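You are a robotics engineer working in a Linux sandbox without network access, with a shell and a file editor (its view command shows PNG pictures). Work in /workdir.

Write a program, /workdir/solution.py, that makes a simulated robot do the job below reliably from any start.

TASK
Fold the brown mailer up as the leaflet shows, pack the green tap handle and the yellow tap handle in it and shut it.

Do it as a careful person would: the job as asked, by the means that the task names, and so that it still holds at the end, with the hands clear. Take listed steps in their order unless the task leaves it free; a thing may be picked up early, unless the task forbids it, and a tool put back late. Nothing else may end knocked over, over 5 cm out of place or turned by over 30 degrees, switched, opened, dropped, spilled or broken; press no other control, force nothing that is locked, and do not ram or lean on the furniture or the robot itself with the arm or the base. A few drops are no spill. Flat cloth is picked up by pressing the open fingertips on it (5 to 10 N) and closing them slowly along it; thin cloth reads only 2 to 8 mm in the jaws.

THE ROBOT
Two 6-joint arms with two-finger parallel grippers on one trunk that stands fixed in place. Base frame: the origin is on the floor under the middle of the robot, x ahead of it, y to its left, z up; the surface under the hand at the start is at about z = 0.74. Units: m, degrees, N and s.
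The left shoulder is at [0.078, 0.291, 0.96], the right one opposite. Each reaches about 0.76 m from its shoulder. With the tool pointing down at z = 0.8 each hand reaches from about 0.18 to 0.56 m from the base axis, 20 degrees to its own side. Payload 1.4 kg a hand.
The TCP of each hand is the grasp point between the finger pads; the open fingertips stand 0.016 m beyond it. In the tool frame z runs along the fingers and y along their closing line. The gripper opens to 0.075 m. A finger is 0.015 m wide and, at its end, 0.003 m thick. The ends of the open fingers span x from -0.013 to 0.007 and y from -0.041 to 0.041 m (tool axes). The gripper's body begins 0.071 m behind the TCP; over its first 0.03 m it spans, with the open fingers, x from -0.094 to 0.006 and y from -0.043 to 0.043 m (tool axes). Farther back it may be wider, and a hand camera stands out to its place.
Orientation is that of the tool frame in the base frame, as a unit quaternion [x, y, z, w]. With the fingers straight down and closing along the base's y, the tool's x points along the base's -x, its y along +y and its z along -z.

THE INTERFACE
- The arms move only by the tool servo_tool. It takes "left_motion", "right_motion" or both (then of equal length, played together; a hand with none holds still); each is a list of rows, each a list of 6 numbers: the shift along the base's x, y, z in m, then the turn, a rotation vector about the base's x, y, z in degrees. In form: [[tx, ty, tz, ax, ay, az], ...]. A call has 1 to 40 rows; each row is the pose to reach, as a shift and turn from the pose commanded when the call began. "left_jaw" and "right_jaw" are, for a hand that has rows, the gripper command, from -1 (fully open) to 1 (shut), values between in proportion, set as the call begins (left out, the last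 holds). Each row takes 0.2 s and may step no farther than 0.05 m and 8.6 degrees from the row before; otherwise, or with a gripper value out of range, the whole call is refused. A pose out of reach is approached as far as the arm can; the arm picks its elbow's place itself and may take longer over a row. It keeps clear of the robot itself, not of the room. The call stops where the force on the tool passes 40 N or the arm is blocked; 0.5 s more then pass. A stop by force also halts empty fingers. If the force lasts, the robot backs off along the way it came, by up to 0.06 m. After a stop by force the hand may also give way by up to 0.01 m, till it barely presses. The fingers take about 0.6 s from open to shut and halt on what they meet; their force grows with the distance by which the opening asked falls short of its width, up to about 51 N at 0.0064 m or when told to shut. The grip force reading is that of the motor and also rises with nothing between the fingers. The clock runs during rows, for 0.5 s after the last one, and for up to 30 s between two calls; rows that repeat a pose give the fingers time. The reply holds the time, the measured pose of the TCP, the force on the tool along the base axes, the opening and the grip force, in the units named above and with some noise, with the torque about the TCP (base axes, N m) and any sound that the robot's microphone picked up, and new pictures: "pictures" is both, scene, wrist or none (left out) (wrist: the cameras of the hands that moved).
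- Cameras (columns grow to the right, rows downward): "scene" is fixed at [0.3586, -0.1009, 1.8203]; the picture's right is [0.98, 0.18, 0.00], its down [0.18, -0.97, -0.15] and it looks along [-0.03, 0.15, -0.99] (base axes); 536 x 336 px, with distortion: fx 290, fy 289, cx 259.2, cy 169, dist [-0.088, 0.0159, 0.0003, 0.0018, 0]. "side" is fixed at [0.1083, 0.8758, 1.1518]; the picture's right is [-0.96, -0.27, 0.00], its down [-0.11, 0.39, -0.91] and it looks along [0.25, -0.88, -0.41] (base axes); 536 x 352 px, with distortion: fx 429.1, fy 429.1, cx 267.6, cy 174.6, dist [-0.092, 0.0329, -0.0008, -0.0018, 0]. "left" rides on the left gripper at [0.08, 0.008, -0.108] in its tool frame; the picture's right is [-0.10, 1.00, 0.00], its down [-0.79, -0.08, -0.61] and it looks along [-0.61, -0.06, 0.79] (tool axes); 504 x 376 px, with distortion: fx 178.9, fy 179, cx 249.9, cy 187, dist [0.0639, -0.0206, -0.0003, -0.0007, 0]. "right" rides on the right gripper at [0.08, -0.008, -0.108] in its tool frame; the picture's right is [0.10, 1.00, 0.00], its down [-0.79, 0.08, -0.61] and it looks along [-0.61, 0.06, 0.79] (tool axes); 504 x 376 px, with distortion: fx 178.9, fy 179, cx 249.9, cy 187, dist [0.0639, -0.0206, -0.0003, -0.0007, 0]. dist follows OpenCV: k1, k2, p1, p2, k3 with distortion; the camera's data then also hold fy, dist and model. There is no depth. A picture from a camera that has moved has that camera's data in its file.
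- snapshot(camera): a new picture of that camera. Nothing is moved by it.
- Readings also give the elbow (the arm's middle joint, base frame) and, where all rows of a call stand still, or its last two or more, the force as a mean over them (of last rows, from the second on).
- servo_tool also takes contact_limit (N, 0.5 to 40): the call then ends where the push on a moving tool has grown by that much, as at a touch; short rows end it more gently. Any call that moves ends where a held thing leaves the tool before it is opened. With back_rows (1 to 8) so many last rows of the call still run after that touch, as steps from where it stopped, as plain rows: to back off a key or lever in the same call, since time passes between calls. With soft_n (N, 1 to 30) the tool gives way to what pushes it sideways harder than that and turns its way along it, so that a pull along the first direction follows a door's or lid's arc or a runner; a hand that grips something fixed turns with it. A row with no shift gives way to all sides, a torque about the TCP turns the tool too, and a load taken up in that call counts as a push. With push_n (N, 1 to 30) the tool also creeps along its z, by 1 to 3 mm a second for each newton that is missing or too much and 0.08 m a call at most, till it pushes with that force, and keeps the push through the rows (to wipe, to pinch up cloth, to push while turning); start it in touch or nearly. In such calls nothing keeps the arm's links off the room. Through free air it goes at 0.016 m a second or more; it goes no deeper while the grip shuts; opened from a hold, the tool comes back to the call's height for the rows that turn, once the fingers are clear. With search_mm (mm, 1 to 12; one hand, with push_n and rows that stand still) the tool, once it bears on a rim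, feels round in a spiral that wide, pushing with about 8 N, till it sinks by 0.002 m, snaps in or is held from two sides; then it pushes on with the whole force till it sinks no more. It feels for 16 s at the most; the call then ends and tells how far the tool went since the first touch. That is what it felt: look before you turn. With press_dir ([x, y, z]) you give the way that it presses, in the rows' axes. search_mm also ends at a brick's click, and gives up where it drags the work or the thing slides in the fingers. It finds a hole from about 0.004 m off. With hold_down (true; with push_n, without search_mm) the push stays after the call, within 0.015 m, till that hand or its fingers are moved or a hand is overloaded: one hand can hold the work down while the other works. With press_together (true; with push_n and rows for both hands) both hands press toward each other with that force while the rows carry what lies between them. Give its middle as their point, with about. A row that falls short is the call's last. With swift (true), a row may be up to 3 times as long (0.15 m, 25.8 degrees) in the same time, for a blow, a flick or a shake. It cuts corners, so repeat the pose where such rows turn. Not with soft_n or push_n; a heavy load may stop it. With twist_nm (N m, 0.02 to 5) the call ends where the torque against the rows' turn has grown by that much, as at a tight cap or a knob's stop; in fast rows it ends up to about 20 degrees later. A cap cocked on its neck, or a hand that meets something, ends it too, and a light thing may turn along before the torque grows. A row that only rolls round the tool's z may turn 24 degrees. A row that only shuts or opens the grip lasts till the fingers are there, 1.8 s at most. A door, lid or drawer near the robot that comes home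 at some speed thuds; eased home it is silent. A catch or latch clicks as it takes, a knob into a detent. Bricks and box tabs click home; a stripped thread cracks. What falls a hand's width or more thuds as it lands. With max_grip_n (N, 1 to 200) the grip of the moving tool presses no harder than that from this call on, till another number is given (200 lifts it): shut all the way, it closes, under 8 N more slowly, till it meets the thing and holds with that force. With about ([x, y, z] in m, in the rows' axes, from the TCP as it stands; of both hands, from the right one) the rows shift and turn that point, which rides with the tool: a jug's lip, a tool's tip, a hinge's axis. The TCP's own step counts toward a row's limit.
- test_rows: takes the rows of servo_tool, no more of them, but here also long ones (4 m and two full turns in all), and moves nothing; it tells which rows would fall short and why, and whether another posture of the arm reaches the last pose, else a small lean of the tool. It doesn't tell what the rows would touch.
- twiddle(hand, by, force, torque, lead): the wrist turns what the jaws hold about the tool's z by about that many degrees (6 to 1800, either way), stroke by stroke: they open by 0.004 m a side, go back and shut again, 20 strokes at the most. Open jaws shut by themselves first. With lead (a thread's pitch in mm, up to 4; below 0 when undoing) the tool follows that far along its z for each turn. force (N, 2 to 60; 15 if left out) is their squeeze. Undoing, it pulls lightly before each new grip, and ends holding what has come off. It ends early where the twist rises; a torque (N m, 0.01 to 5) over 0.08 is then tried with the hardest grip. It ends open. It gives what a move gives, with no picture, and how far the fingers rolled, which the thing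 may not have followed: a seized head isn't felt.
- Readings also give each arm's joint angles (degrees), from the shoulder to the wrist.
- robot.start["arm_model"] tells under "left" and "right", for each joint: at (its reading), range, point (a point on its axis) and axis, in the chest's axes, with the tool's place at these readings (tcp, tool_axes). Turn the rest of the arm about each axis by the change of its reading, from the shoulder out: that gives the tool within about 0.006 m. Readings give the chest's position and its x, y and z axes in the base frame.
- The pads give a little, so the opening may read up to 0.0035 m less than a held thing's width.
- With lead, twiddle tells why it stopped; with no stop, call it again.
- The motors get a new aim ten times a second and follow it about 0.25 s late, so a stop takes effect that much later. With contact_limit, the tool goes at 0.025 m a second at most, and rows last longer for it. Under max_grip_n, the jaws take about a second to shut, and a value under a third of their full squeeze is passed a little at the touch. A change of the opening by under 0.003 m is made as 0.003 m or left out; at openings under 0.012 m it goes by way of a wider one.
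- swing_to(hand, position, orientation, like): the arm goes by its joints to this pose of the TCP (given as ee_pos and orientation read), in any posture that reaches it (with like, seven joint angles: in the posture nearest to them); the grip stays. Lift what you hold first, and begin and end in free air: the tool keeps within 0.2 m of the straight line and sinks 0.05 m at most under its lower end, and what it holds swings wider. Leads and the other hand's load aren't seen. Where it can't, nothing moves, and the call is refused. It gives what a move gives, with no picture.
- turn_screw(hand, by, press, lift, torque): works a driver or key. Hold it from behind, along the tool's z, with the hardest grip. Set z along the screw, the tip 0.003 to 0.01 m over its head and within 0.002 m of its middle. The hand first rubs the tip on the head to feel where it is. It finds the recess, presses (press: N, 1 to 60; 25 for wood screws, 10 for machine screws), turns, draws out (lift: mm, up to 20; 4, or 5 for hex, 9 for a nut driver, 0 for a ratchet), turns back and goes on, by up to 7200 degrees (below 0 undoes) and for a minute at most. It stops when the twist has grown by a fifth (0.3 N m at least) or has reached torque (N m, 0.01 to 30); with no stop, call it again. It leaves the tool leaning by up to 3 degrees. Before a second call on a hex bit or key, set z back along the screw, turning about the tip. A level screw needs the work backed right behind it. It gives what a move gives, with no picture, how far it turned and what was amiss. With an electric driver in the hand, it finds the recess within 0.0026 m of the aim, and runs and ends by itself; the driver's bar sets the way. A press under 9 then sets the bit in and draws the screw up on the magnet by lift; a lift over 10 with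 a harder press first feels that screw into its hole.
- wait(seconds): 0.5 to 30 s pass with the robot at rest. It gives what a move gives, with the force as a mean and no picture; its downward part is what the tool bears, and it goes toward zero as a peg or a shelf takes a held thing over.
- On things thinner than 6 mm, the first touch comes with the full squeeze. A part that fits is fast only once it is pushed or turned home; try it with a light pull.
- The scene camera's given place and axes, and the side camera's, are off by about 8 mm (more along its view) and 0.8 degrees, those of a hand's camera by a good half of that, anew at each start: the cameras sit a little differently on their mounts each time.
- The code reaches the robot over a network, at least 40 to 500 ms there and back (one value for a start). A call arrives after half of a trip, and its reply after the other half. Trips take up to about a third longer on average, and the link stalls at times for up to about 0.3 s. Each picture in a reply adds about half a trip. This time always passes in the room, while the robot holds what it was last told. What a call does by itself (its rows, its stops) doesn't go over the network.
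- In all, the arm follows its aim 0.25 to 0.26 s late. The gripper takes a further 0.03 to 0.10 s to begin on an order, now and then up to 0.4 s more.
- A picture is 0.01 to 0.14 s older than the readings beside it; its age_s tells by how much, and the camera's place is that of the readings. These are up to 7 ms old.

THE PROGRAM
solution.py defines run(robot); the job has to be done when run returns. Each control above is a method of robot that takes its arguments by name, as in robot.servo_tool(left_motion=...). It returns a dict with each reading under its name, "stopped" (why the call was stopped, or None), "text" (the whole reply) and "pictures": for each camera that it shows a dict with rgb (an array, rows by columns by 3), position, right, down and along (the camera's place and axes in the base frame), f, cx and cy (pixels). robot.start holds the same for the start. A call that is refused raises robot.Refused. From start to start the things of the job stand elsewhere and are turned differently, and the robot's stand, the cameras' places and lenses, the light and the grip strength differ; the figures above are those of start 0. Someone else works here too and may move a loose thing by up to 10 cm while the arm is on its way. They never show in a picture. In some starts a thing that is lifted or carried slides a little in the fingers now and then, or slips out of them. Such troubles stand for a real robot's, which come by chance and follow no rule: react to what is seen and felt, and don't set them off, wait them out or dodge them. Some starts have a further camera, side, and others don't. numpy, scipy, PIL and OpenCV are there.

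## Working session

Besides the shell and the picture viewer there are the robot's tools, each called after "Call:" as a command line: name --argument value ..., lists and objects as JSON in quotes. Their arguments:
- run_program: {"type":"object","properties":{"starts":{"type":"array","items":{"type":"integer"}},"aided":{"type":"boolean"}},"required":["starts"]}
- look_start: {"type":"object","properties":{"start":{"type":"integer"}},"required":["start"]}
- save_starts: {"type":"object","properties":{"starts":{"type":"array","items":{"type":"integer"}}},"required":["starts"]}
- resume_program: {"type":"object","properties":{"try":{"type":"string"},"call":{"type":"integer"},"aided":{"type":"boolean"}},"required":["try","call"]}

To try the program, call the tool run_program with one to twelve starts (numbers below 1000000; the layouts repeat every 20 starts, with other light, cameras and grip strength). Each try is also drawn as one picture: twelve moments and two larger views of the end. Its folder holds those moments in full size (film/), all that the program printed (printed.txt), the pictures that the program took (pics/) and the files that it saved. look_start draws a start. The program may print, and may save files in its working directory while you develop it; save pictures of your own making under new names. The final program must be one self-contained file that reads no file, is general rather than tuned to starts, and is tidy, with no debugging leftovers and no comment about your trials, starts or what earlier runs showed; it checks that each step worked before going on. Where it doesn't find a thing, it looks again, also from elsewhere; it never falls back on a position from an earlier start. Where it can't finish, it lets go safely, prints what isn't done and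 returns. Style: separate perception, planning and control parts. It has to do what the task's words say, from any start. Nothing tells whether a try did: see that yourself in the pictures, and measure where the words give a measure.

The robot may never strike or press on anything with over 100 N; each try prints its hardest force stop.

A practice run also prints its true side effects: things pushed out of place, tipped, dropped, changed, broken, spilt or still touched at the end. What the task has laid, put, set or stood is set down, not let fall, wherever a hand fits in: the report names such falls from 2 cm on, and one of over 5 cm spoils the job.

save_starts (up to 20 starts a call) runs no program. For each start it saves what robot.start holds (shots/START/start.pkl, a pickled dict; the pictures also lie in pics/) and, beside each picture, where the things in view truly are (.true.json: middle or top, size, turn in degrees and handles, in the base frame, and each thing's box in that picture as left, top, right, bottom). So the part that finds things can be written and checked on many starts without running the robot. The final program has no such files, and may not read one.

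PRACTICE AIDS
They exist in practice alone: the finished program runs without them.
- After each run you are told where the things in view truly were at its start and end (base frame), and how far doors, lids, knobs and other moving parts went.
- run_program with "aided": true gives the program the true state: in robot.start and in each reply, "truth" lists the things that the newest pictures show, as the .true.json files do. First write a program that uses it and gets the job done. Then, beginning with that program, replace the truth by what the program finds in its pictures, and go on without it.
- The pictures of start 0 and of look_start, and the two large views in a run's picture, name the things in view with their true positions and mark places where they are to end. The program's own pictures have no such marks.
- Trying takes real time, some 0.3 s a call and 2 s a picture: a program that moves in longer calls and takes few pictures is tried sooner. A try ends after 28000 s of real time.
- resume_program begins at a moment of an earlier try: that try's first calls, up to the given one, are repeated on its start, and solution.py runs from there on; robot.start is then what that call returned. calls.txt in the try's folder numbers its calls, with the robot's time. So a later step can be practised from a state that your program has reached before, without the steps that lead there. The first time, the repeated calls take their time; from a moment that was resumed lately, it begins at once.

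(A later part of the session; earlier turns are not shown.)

```bash
cd /workdir; cat src/10_geometry.py src/35_calibration.py src/32_finding.py
```

```text
import re
from contextlib import suppress
from copy import copy
from functools import cached_property, lru_cache

import cv2
import numpy as np
from scipy.ndimage import gaussian_filter1d, map_coordinates
from scipy.optimize import least_squares
from scipy.sparse.csgraph import dijkstra
from scipy.spatial import ConvexHull, cKDTree


class Trouble(Exception):
    """A step cannot be done or did not work."""


class Unreachable(Trouble):
    """An arm cannot get to a pose."""


# ======================================================================================
# Geometry: lengths in mm, angles in degrees, poses as 4 x 4 matrices
# ======================================================================================

HANDS = ("left", "right")
SIDE = {"left": 1, "right": -1}
OTHER = {"left": "right", "right": "left"}
TABLE_Z = 740.0


def sin(angle):
    return np.sin(np.radians(angle))


def cos(angle):
    return np.cos(np.radians(angle))


def wrap(angle):
    return (angle + 180.0) % 360.0 - 180.0


def unit(v):
    v = np.asarray(v, float)
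    return v / (np.linalg.norm(v, axis=-1, keepdims=True) + 1e-12)


def rotation(vector):
    """Rotation matrix of a rotation vector."""
    return cv2.Rodrigues(np.radians(np.asarray(vector, float)))[0]


def rotation_vector(matrix):
    m = matrix[:3, :3]
    v = np.array([m[2, 1] - m[1, 2], m[0, 2] - m[2, 0], m[1, 0] - m[0, 1]]) / 2
    s, c = np.linalg.norm(v), (np.trace(m) - 1) / 2
    if c < -0.99:
        return np.degrees(cv2.Rodrigues(np.ascontiguousarray(m))[0].ravel())
    return np.degrees(v * (np.arctan2(s, c) / s if s > 1e-9 else 1.0))


def pose(matrix=None, position=(0, 0, 0)):
    t = np.eye(4)
    if matrix is not None:
        t[:3, :3] = matrix
    t[:3, 3] = position
    return t


def planar(x, y, yaw, z=TABLE_Z):
    return pose(rotation([0, 0, yaw]), (x, y, z))


def yaw_of(t):
    return np.degrees(np.arctan2(t[1, 0], t[0, 0]))


def place_of(t):
    return np.array([t[0, 3], t[1, 3], yaw_of(t)])


def turn_about(point, vector):
    r = rotation(vector)
    return pose(r, point - r @ point)


def inverse(t):
    return pose(t[:3, :3].T, -t[:3, :3].T @ t[:3, 3])


def carry(t, points):
    return np.asarray(points, float) @ t[:3, :3].T + t[:3, 3]


def axes(z, x):
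    """Tool axes with the fingers along z and the flat side of the fingers toward x."""
    z = unit(z)
    x = unit(np.asarray(x, float) - z * np.dot(x, z))
    return np.stack([x, np.cross(z, x), z], axis=1)


# ======================================================================================
# The mailer. Its frame: origin on the table under the middle of the floor panel,
# x toward the lid, y along the long side, z up.
# ======================================================================================

CARD = 3.0
FRONT_X, BACK_X, LID_X, TUCK_X, BLANK_END = -51.5, 51.5, 112.6, 212.2, 266.5
EAR_Y, WING_Y, OUTER_Y, TOP_Y, INNER_Y, RIM_Y = 99.9, 91.9, 103.3, 164.3, 171.1, 230.0
FRONT_EDGE = -113.0
CUT, FOLD = True, False


def mailer_panels():
    """name: (parent, point on the crease, axis of the crease, outline), parents first."""
    def whole(half, closing):
        back = [(x, -y, half[i - 1][2] if i else closing) for i, (x, y, _) in enumerate(half)]
        return half + back[::-1]

    panels = {
        "floor": (None, None, None, whole([(FRONT_X, OUTER_Y, FOLD), (BACK_X, OUTER_Y, FOLD)], FOLD)),
        "front": ("floor", (FRONT_X, 0), (0, 1), whole(
            [(-102.5, 2, CUT), (-104, 5.5, CUT), (-107.5, 9.3, CUT), (FRONT_EDGE, 11, CUT),
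             (FRONT_EDGE, EAR_Y, FOLD), (FRONT_X, EAR_Y, FOLD)], CUT)),
        "back": ("floor", (BACK_X, 0), (0, -1), whole([(BACK_X, EAR_Y, FOLD), (LID_X, EAR_Y, FOLD)], FOLD)),
        "lid": ("back", (LID_X, 0), (0, -1), whole([(LID_X, WING_Y, FOLD), (TUCK_X, WING_Y, FOLD)], FOLD)),
        "tuck": ("lid", (TUCK_X, 0), (0, -1), whole(
            [(TUCK_X, 88.5, CUT), (248, 88.5, CUT), (256, 85, CUT), (263, 78, CUT), (BLANK_END, 68, CUT)], FOLD)),
    }
    sided = {
        "front ear": ("front", EAR_Y, [(-111.5, EAR_Y, CUT), (-111, 123, CUT), (-96, 146, CUT), (-58, 146, CUT),
                                       (-55, 143, CUT), (-55, EAR_Y, FOLD)]),
        "back ear": ("back", EAR_Y, [(55, EAR_Y, CUT), (55, 143, CUT), (58, 146, CUT), (95, 146, CUT),
                                     (109.5, 124, CUT), (110.5, EAR_Y, FOLD)]),
        "wing": ("lid", WING_Y, [(115, WING_Y, CUT), (116, 101, CUT), (120, 112, CUT), (127, 122, CUT),
                                 (137, 131, CUT), (147, 138, CUT), (157, 144, CUT), (187, 144, CUT),
                                 (205.5, WING_Y, FOLD)]),
        "outer": ("floor", OUTER_Y, [(-52.5, OUTER_Y, CUT), (-52.5, TOP_Y, FOLD), (52.5, TOP_Y, CUT),
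                                     (52.5, OUTER_Y, FOLD)]),
        "top": ("outer", TOP_Y, [(-48.5, TOP_Y, CUT), (-48.3, INNER_Y, FOLD), (48.3, INNER_Y, CUT),
                                 (48.5, TOP_Y, FOLD)]),
        "inner": ("top", INNER_Y, [(-48.3, INNER_Y, CUT), (-46, RIM_Y, CUT), (-10, RIM_Y, CUT), (-9, 233.5, CUT),
                                   (9, 233.5, CUT), (10, RIM_Y, CUT), (46, RIM_Y, CUT), (48.3, INNER_Y, FOLD)]),
    }
    for hand, s in SIDE.items():
        for name, (parent, y, outline) in sided.items():
            parent = parent if parent in panels else f"{hand} {parent}"
            panels[f"{hand} {name}"] = (parent, (0, s * y), (s, 0), [(u, s * v, cut) for u, v, cut in outline])
    return panels


PANELS = mailer_panels()


def panel_poses(folds):
    """Where each panel is in the mailer's frame, as a move from its place in the flat blank."""
    poses = {}
    for name, (parent, point, axis, _) in PANELS.items():
        if parent is None:
            poses[name] = np.eye(4)
        else:
            poses[name] = poses[parent] @ turn_about(np.array([*point, CARD / 2]),
                                                     np.array([*axis, 0.0]) * folds.get(name, 0.0))
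    return poses


def fill(corners, spacing):
    """Points all over a polygon, and along its sides."""
    corners = np.array([c[:2] for c in corners], np.float32)
    grid = np.stack(np.meshgrid(*map(np.arange, corners.min(axis=0), corners.max(axis=0), [spacing] * 2)), axis=-1)
    points = [p for p in grid.reshape(-1, 2) if cv2.pointPolygonTest(corners, tuple(map(float, p)), False) > 0]
    for a, b in zip(corners, np.roll(corners, -1, axis=0)):
        points += list(np.linspace(a, b, int(np.linalg.norm(b - a) / spacing) + 1, endpoint=False))
    return np.array(points)


def at_height(points, z):
    return np.c_[points, np.full(len(points), z)]


def lattice(xs, ys):
    return np.stack(np.meshgrid(xs, ys), axis=-1).reshape(-1, 2)


PANEL_POINTS = {name: at_height(fill(panel[3], 5.0), CARD / 2) for name, panel in PANELS.items()}


def mailer_points(folds):
    return np.vstack([carry(t, PANEL_POINTS[name]) for name, t in panel_poses(folds).items()])


# ======================================================================================
# A tap handle. Its frame: origin on the table under its middle, x toward the paddle's end.
# The leaflet. Its frame: origin at the middle of its foot, x the way that it leans.
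# ======================================================================================

HANDLES = {"green": "left", "yellow": "right"}
HANDLE_TOP, HANDLE_WIDTH = 18.0, 35.0
HANDLE_PROFILE = np.array([(-75, 8), (-61, 8), (-60, 9.5), (-29, 9.8), (-1, 17), (68, 19), (75, 14)])
HANDLE_OUTLINE = np.vstack([HANDLE_PROFILE, HANDLE_PROFILE[::-1] * [1, -1]])
HANDLE_POINTS = np.vstack([at_height(fill(HANDLE_OUTLINE, 8.0), z) for z in (0, HANDLE_TOP)])
LEAFLET_WIDTH, LEAFLET_LENGTH, LEAFLET_LEAN = 420.0, 297.0, 25.0
TABLE_DEPTH = 487.0  # from the leaflet's foot to the near edge


def on_leaflet(points):
    """Points given by their way up the leaflet and across it."""
    return np.c_[points[:, 0] * sin(LEAFLET_LEAN), points[:, 1], points[:, 0] * cos(LEAFLET_LEAN)]


LEAFLET_POINTS = on_leaflet(lattice(np.linspace(0, LEAFLET_LENGTH, 31), np.linspace(-0.5, 0.5, 43) * LEAFLET_WIDTH))


def fit_arms(arms, sightings, fingers, blank):
    """Joint offsets and camera mounts of both arms, and the blank's pose, from the hands' views of it.

    A sighting is a hand, its joint readings, the blank's pose in its camera and the weight of that pose.
    """
    spread = np.r_[np.tile(np.r_[[3.0] * 6, [4.0] * 3, [0.3] * 3], 2), [30.0] * 3]

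    def unpack(x):
        parts = dict(zip(HANDS, (x[:12], x[12:24])))
        mounts = {hand: shifted(arms[hand].mount, p[6:9]) @ pose(rotation(p[9:])) for hand, p in parts.items()}
        return parts, mounts, blank @ planar(*x[24:], z=0)

    def residuals(x):
        parts, mounts, place = unpack(x)
        out = [x / spread] + [(parts[hand][6:9] - fingers[hand]) / 1.0 for hand in HANDS]
        for hand, joints, seen, weight in sightings:
            camera = arms[hand].chain.forward(joints + parts[hand][:6]) @ mounts[hand]
            out.append(weight @ pose_error(inverse(camera) @ place @ inverse(seen)))
        return np.concatenate(out)

    fit = least_squares(residuals, np.zeros(27), loss="soft_l1")
    fit = least_squares(residuals, fit.x, loss="cauchy", f_scale=2.0)
    parts, mounts, place = unpack(fit.x)
    misfits = np.sqrt((fit.fun[33:].reshape(-1, 6) ** 2).mean(axis=1))
    return {hand: p[:6] for hand, p in parts.items()}, mounts, place, misfits


def calibrate_arms(arms, views, blank):
    """Joint offsets and camera mounts of both arms, and the blank's pose, from each hand's views of it."""
    fingers = {hand: find_fingers(views[hand], arms[hand].mount) for hand in HANDS}
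    looks = [(hand, view) for hand in HANDS for view in views[hand]]
    guesses = [inverse(view.pose) @ find_blank(view, place_of(blank), (80, 80, 12))[0] for _, view in looks]
    for reaches in ((14, 8, 4, 2, 2), (6, 3, 2, 2)):
        aligned = [align_blank(view, guess, reaches) for (_, view), guess in zip(looks, guesses)]
        sightings = [(hand, view.joints, seen, weight)
                     for (hand, view), (seen, weight, count) in zip(looks, aligned) if count > 60]
        offsets, mounts, blank, misfits = fit_arms(arms, sightings, fingers, blank)
        guesses = [inverse(arms[hand].chain.forward(view.joints + offsets[hand]) @ mounts[hand]) @ blank
                   for hand, view in looks]
    for hand in HANDS:
        if sum(misfit < 2 for sighting, misfit in zip(sightings, misfits) if sighting[0] == hand) < 5:
            raise Trouble(f"the {hand} hand's camera does not make the blank out")
    return offsets, mounts, blank


def calibrate_fixed(view, blank):
    """A fixed camera's pose, from its view of the flat blank at a known place."""
    def camera(x):
        return pose(rotation(x[:3]) @ view.given[:3, :3], view.given[:3, 3] + x[3:])

    def residuals(x):
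        off = ((view.pixels(carry(inverse(camera(x)) @ blank, points)) - pixels) * normals).sum(axis=1)
        return np.r_[0.3 * off, 0.3 * x[:3] / 0.8, 0.3 * x[3:] / 10]

    x, seen = np.zeros(6), inverse(view.pose) @ find_blank(view, place_of(blank), (64, 64, 12))[0]
    for reach in (3, 2, 2):
        points, pixels, normals = find_outline(view, seen, reach)
        x = least_squares(residuals, least_squares(residuals, x).x, loss="soft_l1", f_scale=0.2).x
        seen = inverse(camera(x)) @ blank
    return camera(x)


def spread_out(places, points):
    """A thing's points for many places (x, y, yaw) of it on the table."""
    c, s = cos(places[:, 2:]), sin(places[:, 2:])
    x, y, z = points.T
    return np.stack(np.broadcast_arrays(places[:, :1] + c * x - s * y, places[:, 1:2] + s * x + c * y, TABLE_Z + z), -1)


def match(patterns, guess, spans, steps):
    """The place (x, y, yaw) on the table at which a thing's patterns score best, and that score.

    A pattern is a view, an image of it, points of the thing and their weights.
    """
    def score(places):
        return sum(view.read(image, spread_out(places, points)) @ weights for view, image, points, weights in patterns)

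    best, spans, steps = (np.array(a, float) for a in (guess, spans, steps))
    while True:
        ticks = [np.arange(-n, n + 1) * step for n, step in zip(np.round(spans / steps), steps)]
        grid = best + np.stack(np.meshgrid(*ticks), axis=-1).reshape(-1, 3)
        scores = np.concatenate([score(part) for part in np.array_split(grid, len(grid) // 500 + 1)])
        best = grid[scores.argmax()]
        if steps[0] < 0.8:
            return best, scores.max()
        spans, steps = 1.5 * steps, steps / 2


def contrast(inside, outside):
    """Points and weights that score 1 where an image is 1 at the first points and -1 at the others."""
    return np.vstack([inside, outside]), np.r_[np.full(len(inside), 0.5 / len(inside)),
                                               np.full(len(outside), -0.5 / len(outside))]


def find_blank(view, guess, spans):
    """The flat blank's place, roughly, and how well it fits there."""
    points = contrast((OUTLINE - 10 * OUTLINE_NORMALS)[::3], (OUTLINE + 10 * OUTLINE_NORMALS)[::3])
    place, score = match([(view, view.card, *points)], guess, spans, (16, 16, 6))
    return planar(*place), score


def find_leaflet(view):
    """The leaflet's place, from its pale brown against the table's grey, and how well it fits there."""
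    def rim(inset):
        half, up = LEAFLET_WIDTH / 2 - inset, np.linspace(inset, LEAFLET_LENGTH - 60, 12)
        return on_leaflet(np.vstack([lattice([inset], np.linspace(-half, half, 24)), lattice(up, [-half, half])]))

    brown = 2 * ramp(view.warmth, 0.025, 0.07) - 1
    points = contrast(np.vstack([rim(5), rim(15), rim(60)]), np.vstack([rim(-5), rim(-15)]))
    place, score = match([(view, brown, *points)], (680, 0, 0), (210, 320, 20), (14, 20, 5))
    return planar(*place), score


def handle_colours(view, colour):
    """Two images: how much each pixel has the colour of a handle's body, and how much that of its label."""
    if colour == "green":
        cool = 1 - ramp(np.abs(view.warmth), 0.12, 0.2)
        return ramp(view.greenness, 0.012, 0.04) * cool, ramp(-view.greenness, 0.015, 0.05) * cool
    return ramp(view.greenness, 0.02, 0.05) * ramp(view.warmth, 0.04, 0.1), ramp(-view.warmth, 0.03, 0.11)


def handle_face():
    """Points of a handle's top, measured from the label's middle: those of the body, and those of the label."""
    points = lattice(np.arange(-59.5, 74, 3.0), np.arange(-16.5, 17, 3.0))
    points = points[np.abs(points[:, 1]) < np.interp(points[:, 0], *HANDLE_PROFILE.T)]
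    points = at_height(points, HANDLE_TOP) - LABEL_MIDDLE
    label = (np.abs(points[:, :2]) < (34, 14)).all(axis=1)
    return points[~label], points[label]


LABEL_MIDDLE = np.array([35.0, 0, 0])
HANDLE_FACE = handle_face()
TABLE_GRID = at_height(lattice(np.arange(150, 800, 6.0), np.arange(-720, 640, 6.0)), TABLE_Z + HANDLE_TOP)


def find_handle(view, colour, near=None, within=160.0):
    """A handle's place, anywhere or near a point, and how well it fits there."""
    body, label = handle_colours(view, colour)
    patterns = [(view, image, points, np.full(len(points), 0.5 / len(points)))
                for image, points in zip((1.3 * body - 0.3 - label, label - body), HANDLE_FACE)]
    grid = TABLE_GRID if near is None else TABLE_GRID[np.linalg.norm(TABLE_GRID - near, axis=1) < within]
    labels = grid[view.read(label, grid) > 0.4]
    crowd = cKDTree(labels).query_ball_point(labels, 22, return_length=True)
    found = [((0, 0, 0), 0.0)]
    while len(labels) and len(found) < 6:
        middle = labels[crowd.argmax()]
        found.append(match(patterns, (*middle[:2], 0), (18, 18, 180), (6, 6, 10)))
        others = np.linalg.norm(labels - middle, axis=1) > 45
        labels, crowd = labels[others], crowd[others]
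    place, score = max(found, key=lambda item: item[1])
    return planar(*place) @ pose(None, -LABEL_MIDDLE), score
```

```bash
cd /workdir; cat src/40_planning.py src/45_routes.py; sed -n 1,140p src/47_moves.py; cat dev/aid.py
```

```text
# ======================================================================================
# Planning
# ======================================================================================

UP = np.array([0.0, 0.0, 1.0])
DOWN = np.diag([-1.0, 1.0, -1.0])


class Step:
    """A pose of the tool, and the force with which the fingertips are to push there."""

    def __init__(self, tool, push=(0, 0, 0)):
        self.pose = tool
        self.push = np.asarray(push, float)


def as_step(step):
    return step if isinstance(step, Step) else Step(step)


def placed(matrix, position, across=0.0, along=1.5):
    """The pose of a tool with these axes that has a point level with its fingertips at a position."""
    return pose(matrix, np.asarray(position, float) - matrix @ [along, across, TIP_Z])


def shifted(t, shift):
    return pose(None, shift) @ t


def drawn_back(t, distance):
    return t @ pose(None, (0, 0, -distance))


def row_count(a, b, speed, spin, point=TIP):
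    shift = np.linalg.norm(carry(b, point) - carry(a, point))
    turn = np.linalg.norm(rotation_vector(b[:3, :3] @ a[:3, :3].T))
    return max(1, int(np.ceil(max(shift / speed, turn / spin) - 1e-6)))


def subdivide(start, path, speed, spin):
    """The path in steps of one row, with the fingertips on straight lines."""
    steps = []
    for end in map(as_step, path):
        count = max(row_count(start.pose, end.pose, speed, spin),
                    int(np.ceil(np.linalg.norm(end.push - start.push) / 3 - 1e-6)))
        a, b = carry(start.pose, TIP), carry(end.pose, TIP)
        turn = rotation_vector(end.pose[:3, :3] @ start.pose[:3, :3].T)
        for share in np.arange(1, count + 1) / count:
            steps.append(Step(placed(rotation(turn * share) @ start.pose[:3, :3], a + (b - a) * share, along=0),
                              start.push + (end.push - start.push) * share))
        start = end
    return steps


def between(keys, spacing):
    """Rows of numbers, filled in evenly so that the first column changes by no more than the spacing."""
    keys = np.array(keys, float)
    rows = [keys[0]]
    for a, b in zip(keys, keys[1:]):
        rows += list(np.linspace(a, b, int(np.ceil(abs(b[0] - a[0]) / spacing + 1e-6)) + 1)[1:])
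    return rows


DETOURS = [(0, 0, 60), (0, 0, 130), (0, 70, 20), (0, 80, 90), (0, 160, 60), (0, 150, 150), (-70, 0, 120),
           (-70, 120, 120), (60, 80, 120)]


class Router:
    """Finds a way for one arm through free air, past some things and the other arm."""

    def __init__(self, chain, side, opening, things, other):
        self.chain, self.side = chain, side
        cloud = hand_cloud(opening)
        self.cloud = cloud[np.unique(np.round(cloud / 9), axis=0, return_index=True)[1]]
        self.trees = cKDTree(things), cKDTree(other)

    def gaps(self, q):
        """The gaps to the things, the other arm, the table and the trunk."""
        hand = carry(self.chain.forward(q), self.cloud)
        middles, radii = (part[8:] for part in link_balls(self.chain, q))
        gaps = [min(tree.query(hand, distance_upper_bound=45)[0].min(),
                    (tree.query(middles, distance_upper_bound=90)[0] - radii).min()) for tree in self.trees]
        return np.array(gaps + [min(distance(hand).min(), (distance(middles) - radii).min())
                                for distance in (lambda p: p[:, 2] - TABLE_Z, trunk_distance)])

    def marks(self, q):
        return carry(self.chain.forward(q), [TIP, (90, 0, -110), (-94, 0, -60), (-44, 0, -200)])

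    def span(self, a, b):
        """About how far the hand goes between two postures."""
        return max(np.linalg.norm(self.marks(a) - self.marks(b), axis=1).max(), 2.0 * np.abs(a - b).max())

    def stops(self, q):
        """Postures near this one that may lead round an obstacle."""
        tool = self.chain.forward(q)
        poses = [tool @ pose(None, (0, 0, -50))] + [shifted(tool, np.multiply(d, (1, self.side, 1))) for d in DETOURS]
        return [s for s in (self.chain.solve(t, q) for t in poses) if s is not None and self.chain.margin(s) > 8]

    def route(self, start, end, room):
        """Postures from start to end, the ends left out. Less room is asked for near an end that has less."""
        ends = [(self.marks(q), self.gaps(q)) for q in (start, end)]

        def clear(q):
            marks = self.marks(q)
            need = np.min([gaps - 3 + 0.25 * np.linalg.norm(marks - at, axis=1).max() for at, gaps in ends], axis=0)
            return np.all(self.gaps(q) >= np.minimum(need, room * np.array([1, 1, 1, 0.5])))

        def open_between(a, b):
            line = np.linspace(a, b, int(self.span(a, b) / 10) + 2)[1:-1]
            return all(map(clear, line[2::5])) and all(map(clear, line))

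        if open_between(start, end):
            return []
        rest = self.chain.solve(placed(DOWN, (360, 330 * self.side, TABLE_Z + 200)), self.chain.rest)
        nodes = [start, end] + list(filter(clear, self.stops(start) + self.stops(end)
                                           + self.stops((start + end) / 2) + [rest]))
        costs = np.array([[self.span(a, b) + 40 for b in nodes] for a in nodes])
        checked = set()
        while True:
            before = dijkstra(costs, indices=1, return_predecessors=True)[1]
            if before[0] < 0:
                return None
            way = [0]
            while way[-1] != 1:
                way.append(before[way[-1]])
            for i, j in zip(way, way[1:]):
                if (i, j) not in checked and not open_between(nodes[i], nodes[j]):
                    costs[i, j] = costs[j, i] = np.inf
                    break
                checked.add((i, j))
            else:
                return [nodes[i] for i in way[1:-1]]

    def allows(self, seed, tools):
        """Whether the arm can go through these poses of the tool, well within its range and clear of the things."""
        q = self.chain.posture(tools[0], seed)
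        for tool in tools:
            q = None if q is None else self.chain.solve(tool, q)
            if q is None or self.chain.margin(q) < 6 or np.any(self.gaps(q) < [15, 15, 0, 8]):
                return False
        return True

    def plan(self, start, target):
        """Tool poses that lead from a posture to the target."""
        end = self.chain.posture(target, start, LEEWAY)
        for room in () if end is None else (28.0, 18.0, 10.0):
            stops = self.route(start, end, room)
            if stops is not None:
                stops = [start] + stops + [end]
                return [self.chain.forward(q) for a, b in zip(stops, stops[1:])
                        for q in np.linspace(a, b, int(self.span(a, b) / 30) + 2)[1:]]
        raise Unreachable("an arm has no free way to where it has to go")


# Moves at the mailer are planned in its frame for the left hand, and mirrored for the right one.
MIRROR = {"left": np.eye(4), "right": np.diag([1.0, -1.0, 1.0, 1.0])}
BOX = {"back": 90.0, "front": 90.0, **{f"{hand} {name}": angle for hand in HANDS for name, angle in (
    ("outer", 90.0), ("top", 83.0), ("inner", 97.0), ("front ear", 90.0), ("back ear", 90.0))}}


def leaning(out, back=0.0, spin=0.0):
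    """Axes of a tool that points down, is spun (90 puts its camera outboard) and leans outward and to the lid."""
    return rotation([-out, back, 0]) @ rotation([0, 0, -spin]) @ DOWN


def touching(lean, point, direction=-UP, force=0.0, clear=0.0):
    """The step at which shut fingers push on a surface at this point, or stand clear of it."""
    matrix, direction = leaning(*lean), unit(direction)
    lead = np.abs(direction @ matrix[:, :2]) @ [5.5, 2.3] + clear
    return Step(placed(matrix, point - direction * lead), direction * force)


def pushing(panel, folds, spot, lean, force=0.0, clear=0.0):
    """The step at which shut fingers push on a panel's outer face, at a spot of the flat blank."""
    t = panel_poses(folds)[panel]
    return touching(lean, carry(t, [*spot, 0]), t[:3, 2], force, clear)


def aside(hand):
    """A pose in the base frame in which a hand is out of the way."""
    return placed(leaning(0, 0, 20 * SIDE[hand]), (280, 520 * SIDE[hand], TABLE_Z + 220))


def searching(hand):
    """Poses in the base frame from which a hand's camera sees its side of the table."""
    return [placed(leaning(0, -25), (x, y * SIDE[hand], TABLE_Z + 230)) for x, y in ((400, 420), (400, 180), (290, 300))]


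def lookout(hand, place):
    """A pose in the base frame from which a hand's camera sees all of the mailer."""
    return placed(leaning(25 * SIDE[hand]),
                  (np.clip(place[0, 3] + 30, 340, 450), np.clip(place[1, 3], -60, 60) + 170 * SIDE[hand], TABLE_Z + 175))


# Looks at the flat blank: the lean, then the place of the fingertips.
CALIBRATION_LOOKS = [placed(leaning(*look[:3]), look[3:]) for look in (
    (25, 0, 0, 30, 170, 175), (0, -25, -20, 60, 130, 110), (5, -10, 0, 30, 190, 75), (45, -10, 0, 50, 170, 75),
    (35, 20, 30, 70, 90, 90), (0, -5, 50, 40, 30, 100), (30, -30, 85, 0, 60, 85), (10, 0, 100, 60, 90, 120),
    (40, 0, 90, 20, 40, 100), (35, 0, -50, 40, 100, 120))]

# Ways to hold the mailer down: the lean, the spot, the force and the opening.
HOLDS = {"lid": ((40, 0, 90), (160, 15), 20, JAW_SPAN), "front wall": ((28, 0, 90), (-84, 10), 16, 0),
         "floor's front": ((30, -20, 90), (-32, -10), 18, 0), "floor's back": ((25, -5, 90), (24, 20), 18, 0),
         "floor's side": ((35, 0, 90), (0, 55), 18, 0)}


SLIDING_TOLERANCES = np.array([7.0, 16.0, 2.5])
# Strips of card far apart, which fingertips can push by either edge: the middle, and the way from there to an edge.
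SIDE_STRIPS = np.array([[(0, 205, 0), (49.7, 0, 0)], [(0, -205, 0), (49.7, 0, 0)]])
END_STRIPS = np.array([[(235, 0, 0), (0, 91.2, 0)], [(-77, 0, 0), (0, 148.7, 0)]])


def pushing_spots(motion, flat, across):
    """Two spots at the card's edge, each after the one beside it at which the fingertip comes down.
    In the notches beside the wings, the fingertips cage the flat blank."""
    if flat and not across:
        return np.array([[(120, 135 * s, 0), (114, 113 * s, 0)] for s in (1, -1)])
    middles, halves = (END_STRIPS if across else SIDE_STRIPS).swapaxes(0, 1)
    speeds = ((carry(motion, middles) - middles) * unit(halves)).sum(axis=1)
    edges = halves * np.where(speeds + 0.4 * speeds[::-1] > 0, -1, 1)[:, None]
    return np.stack([middles + edges + 11 * unit(edges), middles + edges], axis=1)


def sliding(place, goal, flat):
    """Steps in the base frame for both hands, which push the card toward a goal by its edges; where it ends.
    The first step and the last one are beside the card."""
    start, change = place_of(place), place_of(goal) - place_of(place)
    change[2] = np.clip(wrap(change[2]), -40, 40)
    across = abs(cos(start[2] + change[2] / 2)) < 0.7
    places = [planar(*(start + share * change))
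              for share in np.linspace(0, 1, int((np.linalg.norm(change[:2]) + 2.5 * abs(change[2])) / 7) + 3)]
    spots = pushing_spots(inverse(places[0]) @ places[1], flat, across)
    paths = {}
    for (hand, side), (beside, spot) in zip(SIDE.items(), sorted(spots, key=lambda s: -carry(place, s[1])[1])):
        points = np.array([carry(place, beside), *(carry(t, spot) for t in places), carry(places[-1], beside)])
        turns = [wrap(2 * (yaw_of(t) + 90 * across)) / 2 for t in (place, *places, places[-1])]
        back = -np.clip((points[:, 0].max() - 400) / 6, 0, 32)
        ways = np.diff(points, axis=0, prepend=points[:1])
        paths[hand] = [Step(touching(((14 if flat and not across else 6) * side, back, 90 * side - turn), point).pose,
                            1.2 * way / max(np.linalg.norm(way), 1.5) - 2.5 * UP)
                       for point, turn, way in zip(points, np.unwrap(turns, period=180), ways)]
    return paths, places[-1]


FLICK_OPENING = 58.0


class Flap:
    """A flat flap that a fingertip flicks up by its edge, so that the fingers can then scoop it up."""

    def __init__(self, panel, edge, flick_x, flick_lean, scoop_x, scoop_lean, scoop_opening, scoop_height, scoop_depth):
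        self.panel, self.edge, self.flick_x, self.flick_lean = panel, edge, flick_x, flick_lean
        self.scoop_x, self.scoop_lean, self.opening = scoop_x, scoop_lean, scoop_opening
        self.height, self.depth = scoop_height, scoop_depth

    def nail(self, beyond, z, push=(0, 0, 0), roll=0.0):
        """The open hand with its outboard fingertip so far beyond the edge."""
        return Step(placed(rotation([roll, 0, 0]) @ leaning(*self.flick_lean), (self.flick_x, self.edge + beyond, z),
                           FLICK_OPENING / 2, 5), push)

    def rim(self, hand, folds):
        """How far out and how high the flap's edge is."""
        return np.abs(carry(panel_poses(folds)[f"{hand} {self.panel}"], (self.scoop_x, self.edge * SIDE[hand], 0))[1:])

    def scooping(self, y, z):
        """Poses of the leaning hand that take the edge between its fingers."""
        low = max(self.height, z - 0.55 * self.opening * sin(self.scoop_lean[0]))
        return [placed(leaning(*self.scoop_lean), (self.scoop_x, y + beyond, low + above), self.opening / 2)
                for beyond, above in ((26, 27), (20, 9), (16, 0), (-self.depth, 0))]


class Wing(Flap):
    def __init__(self):
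        super().__init__("wing", 144.0, 169, (12, -16), 169, (50, 0), 30, 3, 8)
        self.grasp = placed(leaning(50), (self.scoop_x, WING_Y + 28 * cos(40), CARD / 2 + 28 * sin(40)))

    def flick(self, z, force):
        length = self.edge - WING_Y
        arc = [self.nail((length - 3) * cos(a) - length, z + length * sin(a), (0, force * (a / 100 - 1), 0))
               for a in range(4, 41, 4)]
        return [self.nail(-4, z, (0, -3, -4)), self.nail(-3, z, (0, -force, -6))], arc


class SideFlap(Flap):
    """The outer wall, its top and the inner wall of one side."""

    def __init__(self):
        super().__init__("inner", RIM_Y, -26, (10, -18), -8, (50, -12), 36, 5, 14)
        self.grasp = self.held(4, 38)

    def flick(self, z, force):
        """The hand rolls along with the flap, or the edge would slip off the fingertip."""
        keys = [(3, force, 4, 0), (20, force, 18, 12), (40, force - 1, 34, 21), (60, 7.5, 48, 25), (72, 7, 54, 25)]
        arc = [self.nail(62 * cos(a) - 65, z + 62 * sin(a), (0, -push * cos(way), -push * sin(way)), roll)
class Spy:
    """keeps the newest pictures and truth"""
    def __init__(s,robot): s.r=robot;s.start=robot.start;s.Refused=robot.Refused;s.pics={};s.T={};s.calls=0;s.t=0
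    def __getattr__(s,n):
        def f(**k):
            r=getattr(s.r,n)(**k);s.calls+=1;s.t=r.get('time_s',s.t)
            if n=='snapshot':
                c=k['camera'];p=dict(r['pictures'][c]);p['rgb']=cv2.imencode('.png',np.asarray(p['rgb'],np.uint8))[1];s.pics[c]=p;s.T.update(truth(r))
            elif r.get('stopped'): print('  STOP',r['stopped'][:100])
            elif 'out of reach' in r['text']: print('  REACH',[l for l in r['text'].split('\n') if 'reach' in l])
            return r
        return f
def short(folds,was=None):
    return ' '.join(f"{AB[k]}={a:.0f}" for k,a in folds.items() if abs(a-(was or {}).get(k,0))>(1.6 if was else .6))
def caller():
    fs=[f.name for f in traceback.extract_stack() if hasattr(Job,f.name) and f.name not in('survey','measure','look','go','follow','__init__','peek')]
    return fs[-1] if fs else '?'
class Traced(Rig):
    def move(s,paths,*a,**k):
        Rig.move(s,paths,*a,**k)
        if not k.get('free') and 'job' in NOW: NOW['job'].peek(list(paths)[0])
NOW={}
class Aided(Job):
    C=np.eye(4);n=0;last={}
    def log(s,kind,**d):
        spy=s.rig.robot;s.n+=1
        pickle.dump(dict(kind=kind,by=caller(),job=plain(s),pics=dict(spy.pics),T=dict(spy.T),**d),open('log%03d.pkl'%s.n,'wb'));spy.pics={};spy.T={}
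    def calibrate(s):
        spy=s.rig.robot;look=s.rig.look;V=[]
        def keep(c): v=look(c);V.append((c,spy.pics[c],v.joints,v.opening));return v
        s.rig.look=keep;before=plain(s.place)
        try: Job.calibrate(s)
        finally: del s.rig.look;s.log('cal',views=V,before=before)
        s.rig.look('scene')
        if 'brown mailer' in spy.T:
            t=true_place(spy.T);s.C=s.place@inverse(t);print('cal: place off',place_of(s.place)-place_of(t),'leaflet',place_of(s.leaflet))
    def measure(s,views,changed):
        spy=s.rig.robot;T=dict(spy.T);s.log('survey',changed=changed);F=true_folds(T);was=s.place;t0=time.process_time()
        place,folds,fit=track(views,s.place,s.folds,changed,s.locked)
        e=place_of(place)-place_of(s.C@true_place(T)) if 'brown mailer' in T else np.full(3,np.nan)
        bad=' '.join(f"{AB[k]}~{folds[k]:.0f}/{a:.0f}" for k,a in F.items() if abs(folds[k]-a)>3.5)
        print(f"{s.n} {caller()} c{spy.calls} {place_of(place).round(1).tolist()} d{(place_of(place)-place_of(was)).round().astype(int).tolist()} e{e.round(1).tolist()} fit{fit:.0f}",short(F,s.last),'|',bad);s.last={**s.last,**F}
        if fit<50: raise Trouble("the pictures do not show the mailer as it should be")
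        s.place,s.folds=place,folds
    def regauge(s,c,grasp):
        g=Job.regauge(s,c,grasp);T=s.rig.robot.T.get(c+' tap handle');a=s.rig.arms[HANDLES[c]]
        if T: print('  regauge',c,round(g[0,3],1),'true',(inverse(s.C@planar(T['centre'][0]*1000,T['centre'][1]*1000,T['yaw']))@a.pose)[:2,3].round(1),'o',round(a.opening,1))
        return g
    def peek(s,hand,force=False):
        if caller() not in TRACE and not force: return
        spy=s.rig.robot;spy.T={}
        for c in PEEK or (hand,): spy.snapshot(camera=c)
        F=true_folds(spy.T);P=place_of(inverse(s.place)@s.C@true_place(spy.T)).round() if 'brown mailer' in spy.T else np.zeros(3)
        I=lambda v:','.join(str(int(round(x))) for x in v);a=s.rig.arms[hand]
        print(f'  c{spy.calls}',hand[0],I(carry(s.local(hand,True),TIP)),'m'+I(a.miss),'p'+I(a.push),f'o{a.opening:.0f}','box'+I(P) if np.abs(P).max()>0 else '',short(F,s.last));s.last={**s.last,**F}
    def locate(s,c):
        Job.locate(s,c);T=s.rig.robot.T.get(c+' tap handle');s.log('handle',colour=c)
        if T: print(f'{s.n} {c}',place_of(s.handles[c]).round().tolist(),'off',wrap(place_of(s.handles[c])-place_of(s.C@planar(T['centre'][0]*1000,T['centre'][1]*1000,T['yaw']))).round(1).tolist())
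    def pinch(s,hand,what,*a):
        try: Job.pinch(s,hand,what,*a)
        finally: print('  pinch',what,round(s.rig.arms[hand].opening,1))
    def release(s):
        e=sys.exc_info()[1];print('  at',[f'{f.name}:{f.lineno}' for f in traceback.extract_tb(e.__traceback__)][1:]) if e else 0
        spy=s.rig.robot;spy.T={}
        for c in ('scene',*HANDS): spy.snapshot(camera=c)
        print('  state',short(true_folds(spy.T)));s.log('fail');Job.release(s)
import sys,builtins
def print(*a):
    line=' '.join(map(str,a));open('log.txt','a').write(line+'\n')
    if line.startswith(('Try','END','TROUBLE','CRASH')): builtins.print(line[:110])
TRACE=();PEEK=HANDS;GOES=HANDS;RESUME=None;UNTIL=99
def run(robot):
    spy=Spy(robot);first=0
    if RESUME:
        d=pickle.load(open('/workdir/runs/%s/step%02d.pkl'%RESUME,'rb'));job=unplain(d['job']);job.rig.robot=spy;first=RESUME[1];spy.calls=d['calls']
    else: job=Aided(Traced(spy))
    NOW["job"]=job
    for k,(what,step) in list(enumerate(STEPS))[first:UNTIL]:
        if k>first:
            job.rig.call('wait',seconds=0.5);pickle.dump(dict(job=plain(job),calls=spy.calls),open('step%02d.pkl'%k,'wb'))
        print(f'== {k} {what} call {spy.calls} t {spy.t:.0f}')
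        try:
            if not persist(job,what,getattr(Aided,step.__name__)): print('TROUBLE',k,what);return
        except Exception as e:
            print('CRASH',k,repr(e));print(traceback.format_exc());return
    print('END t',spy.t)
```

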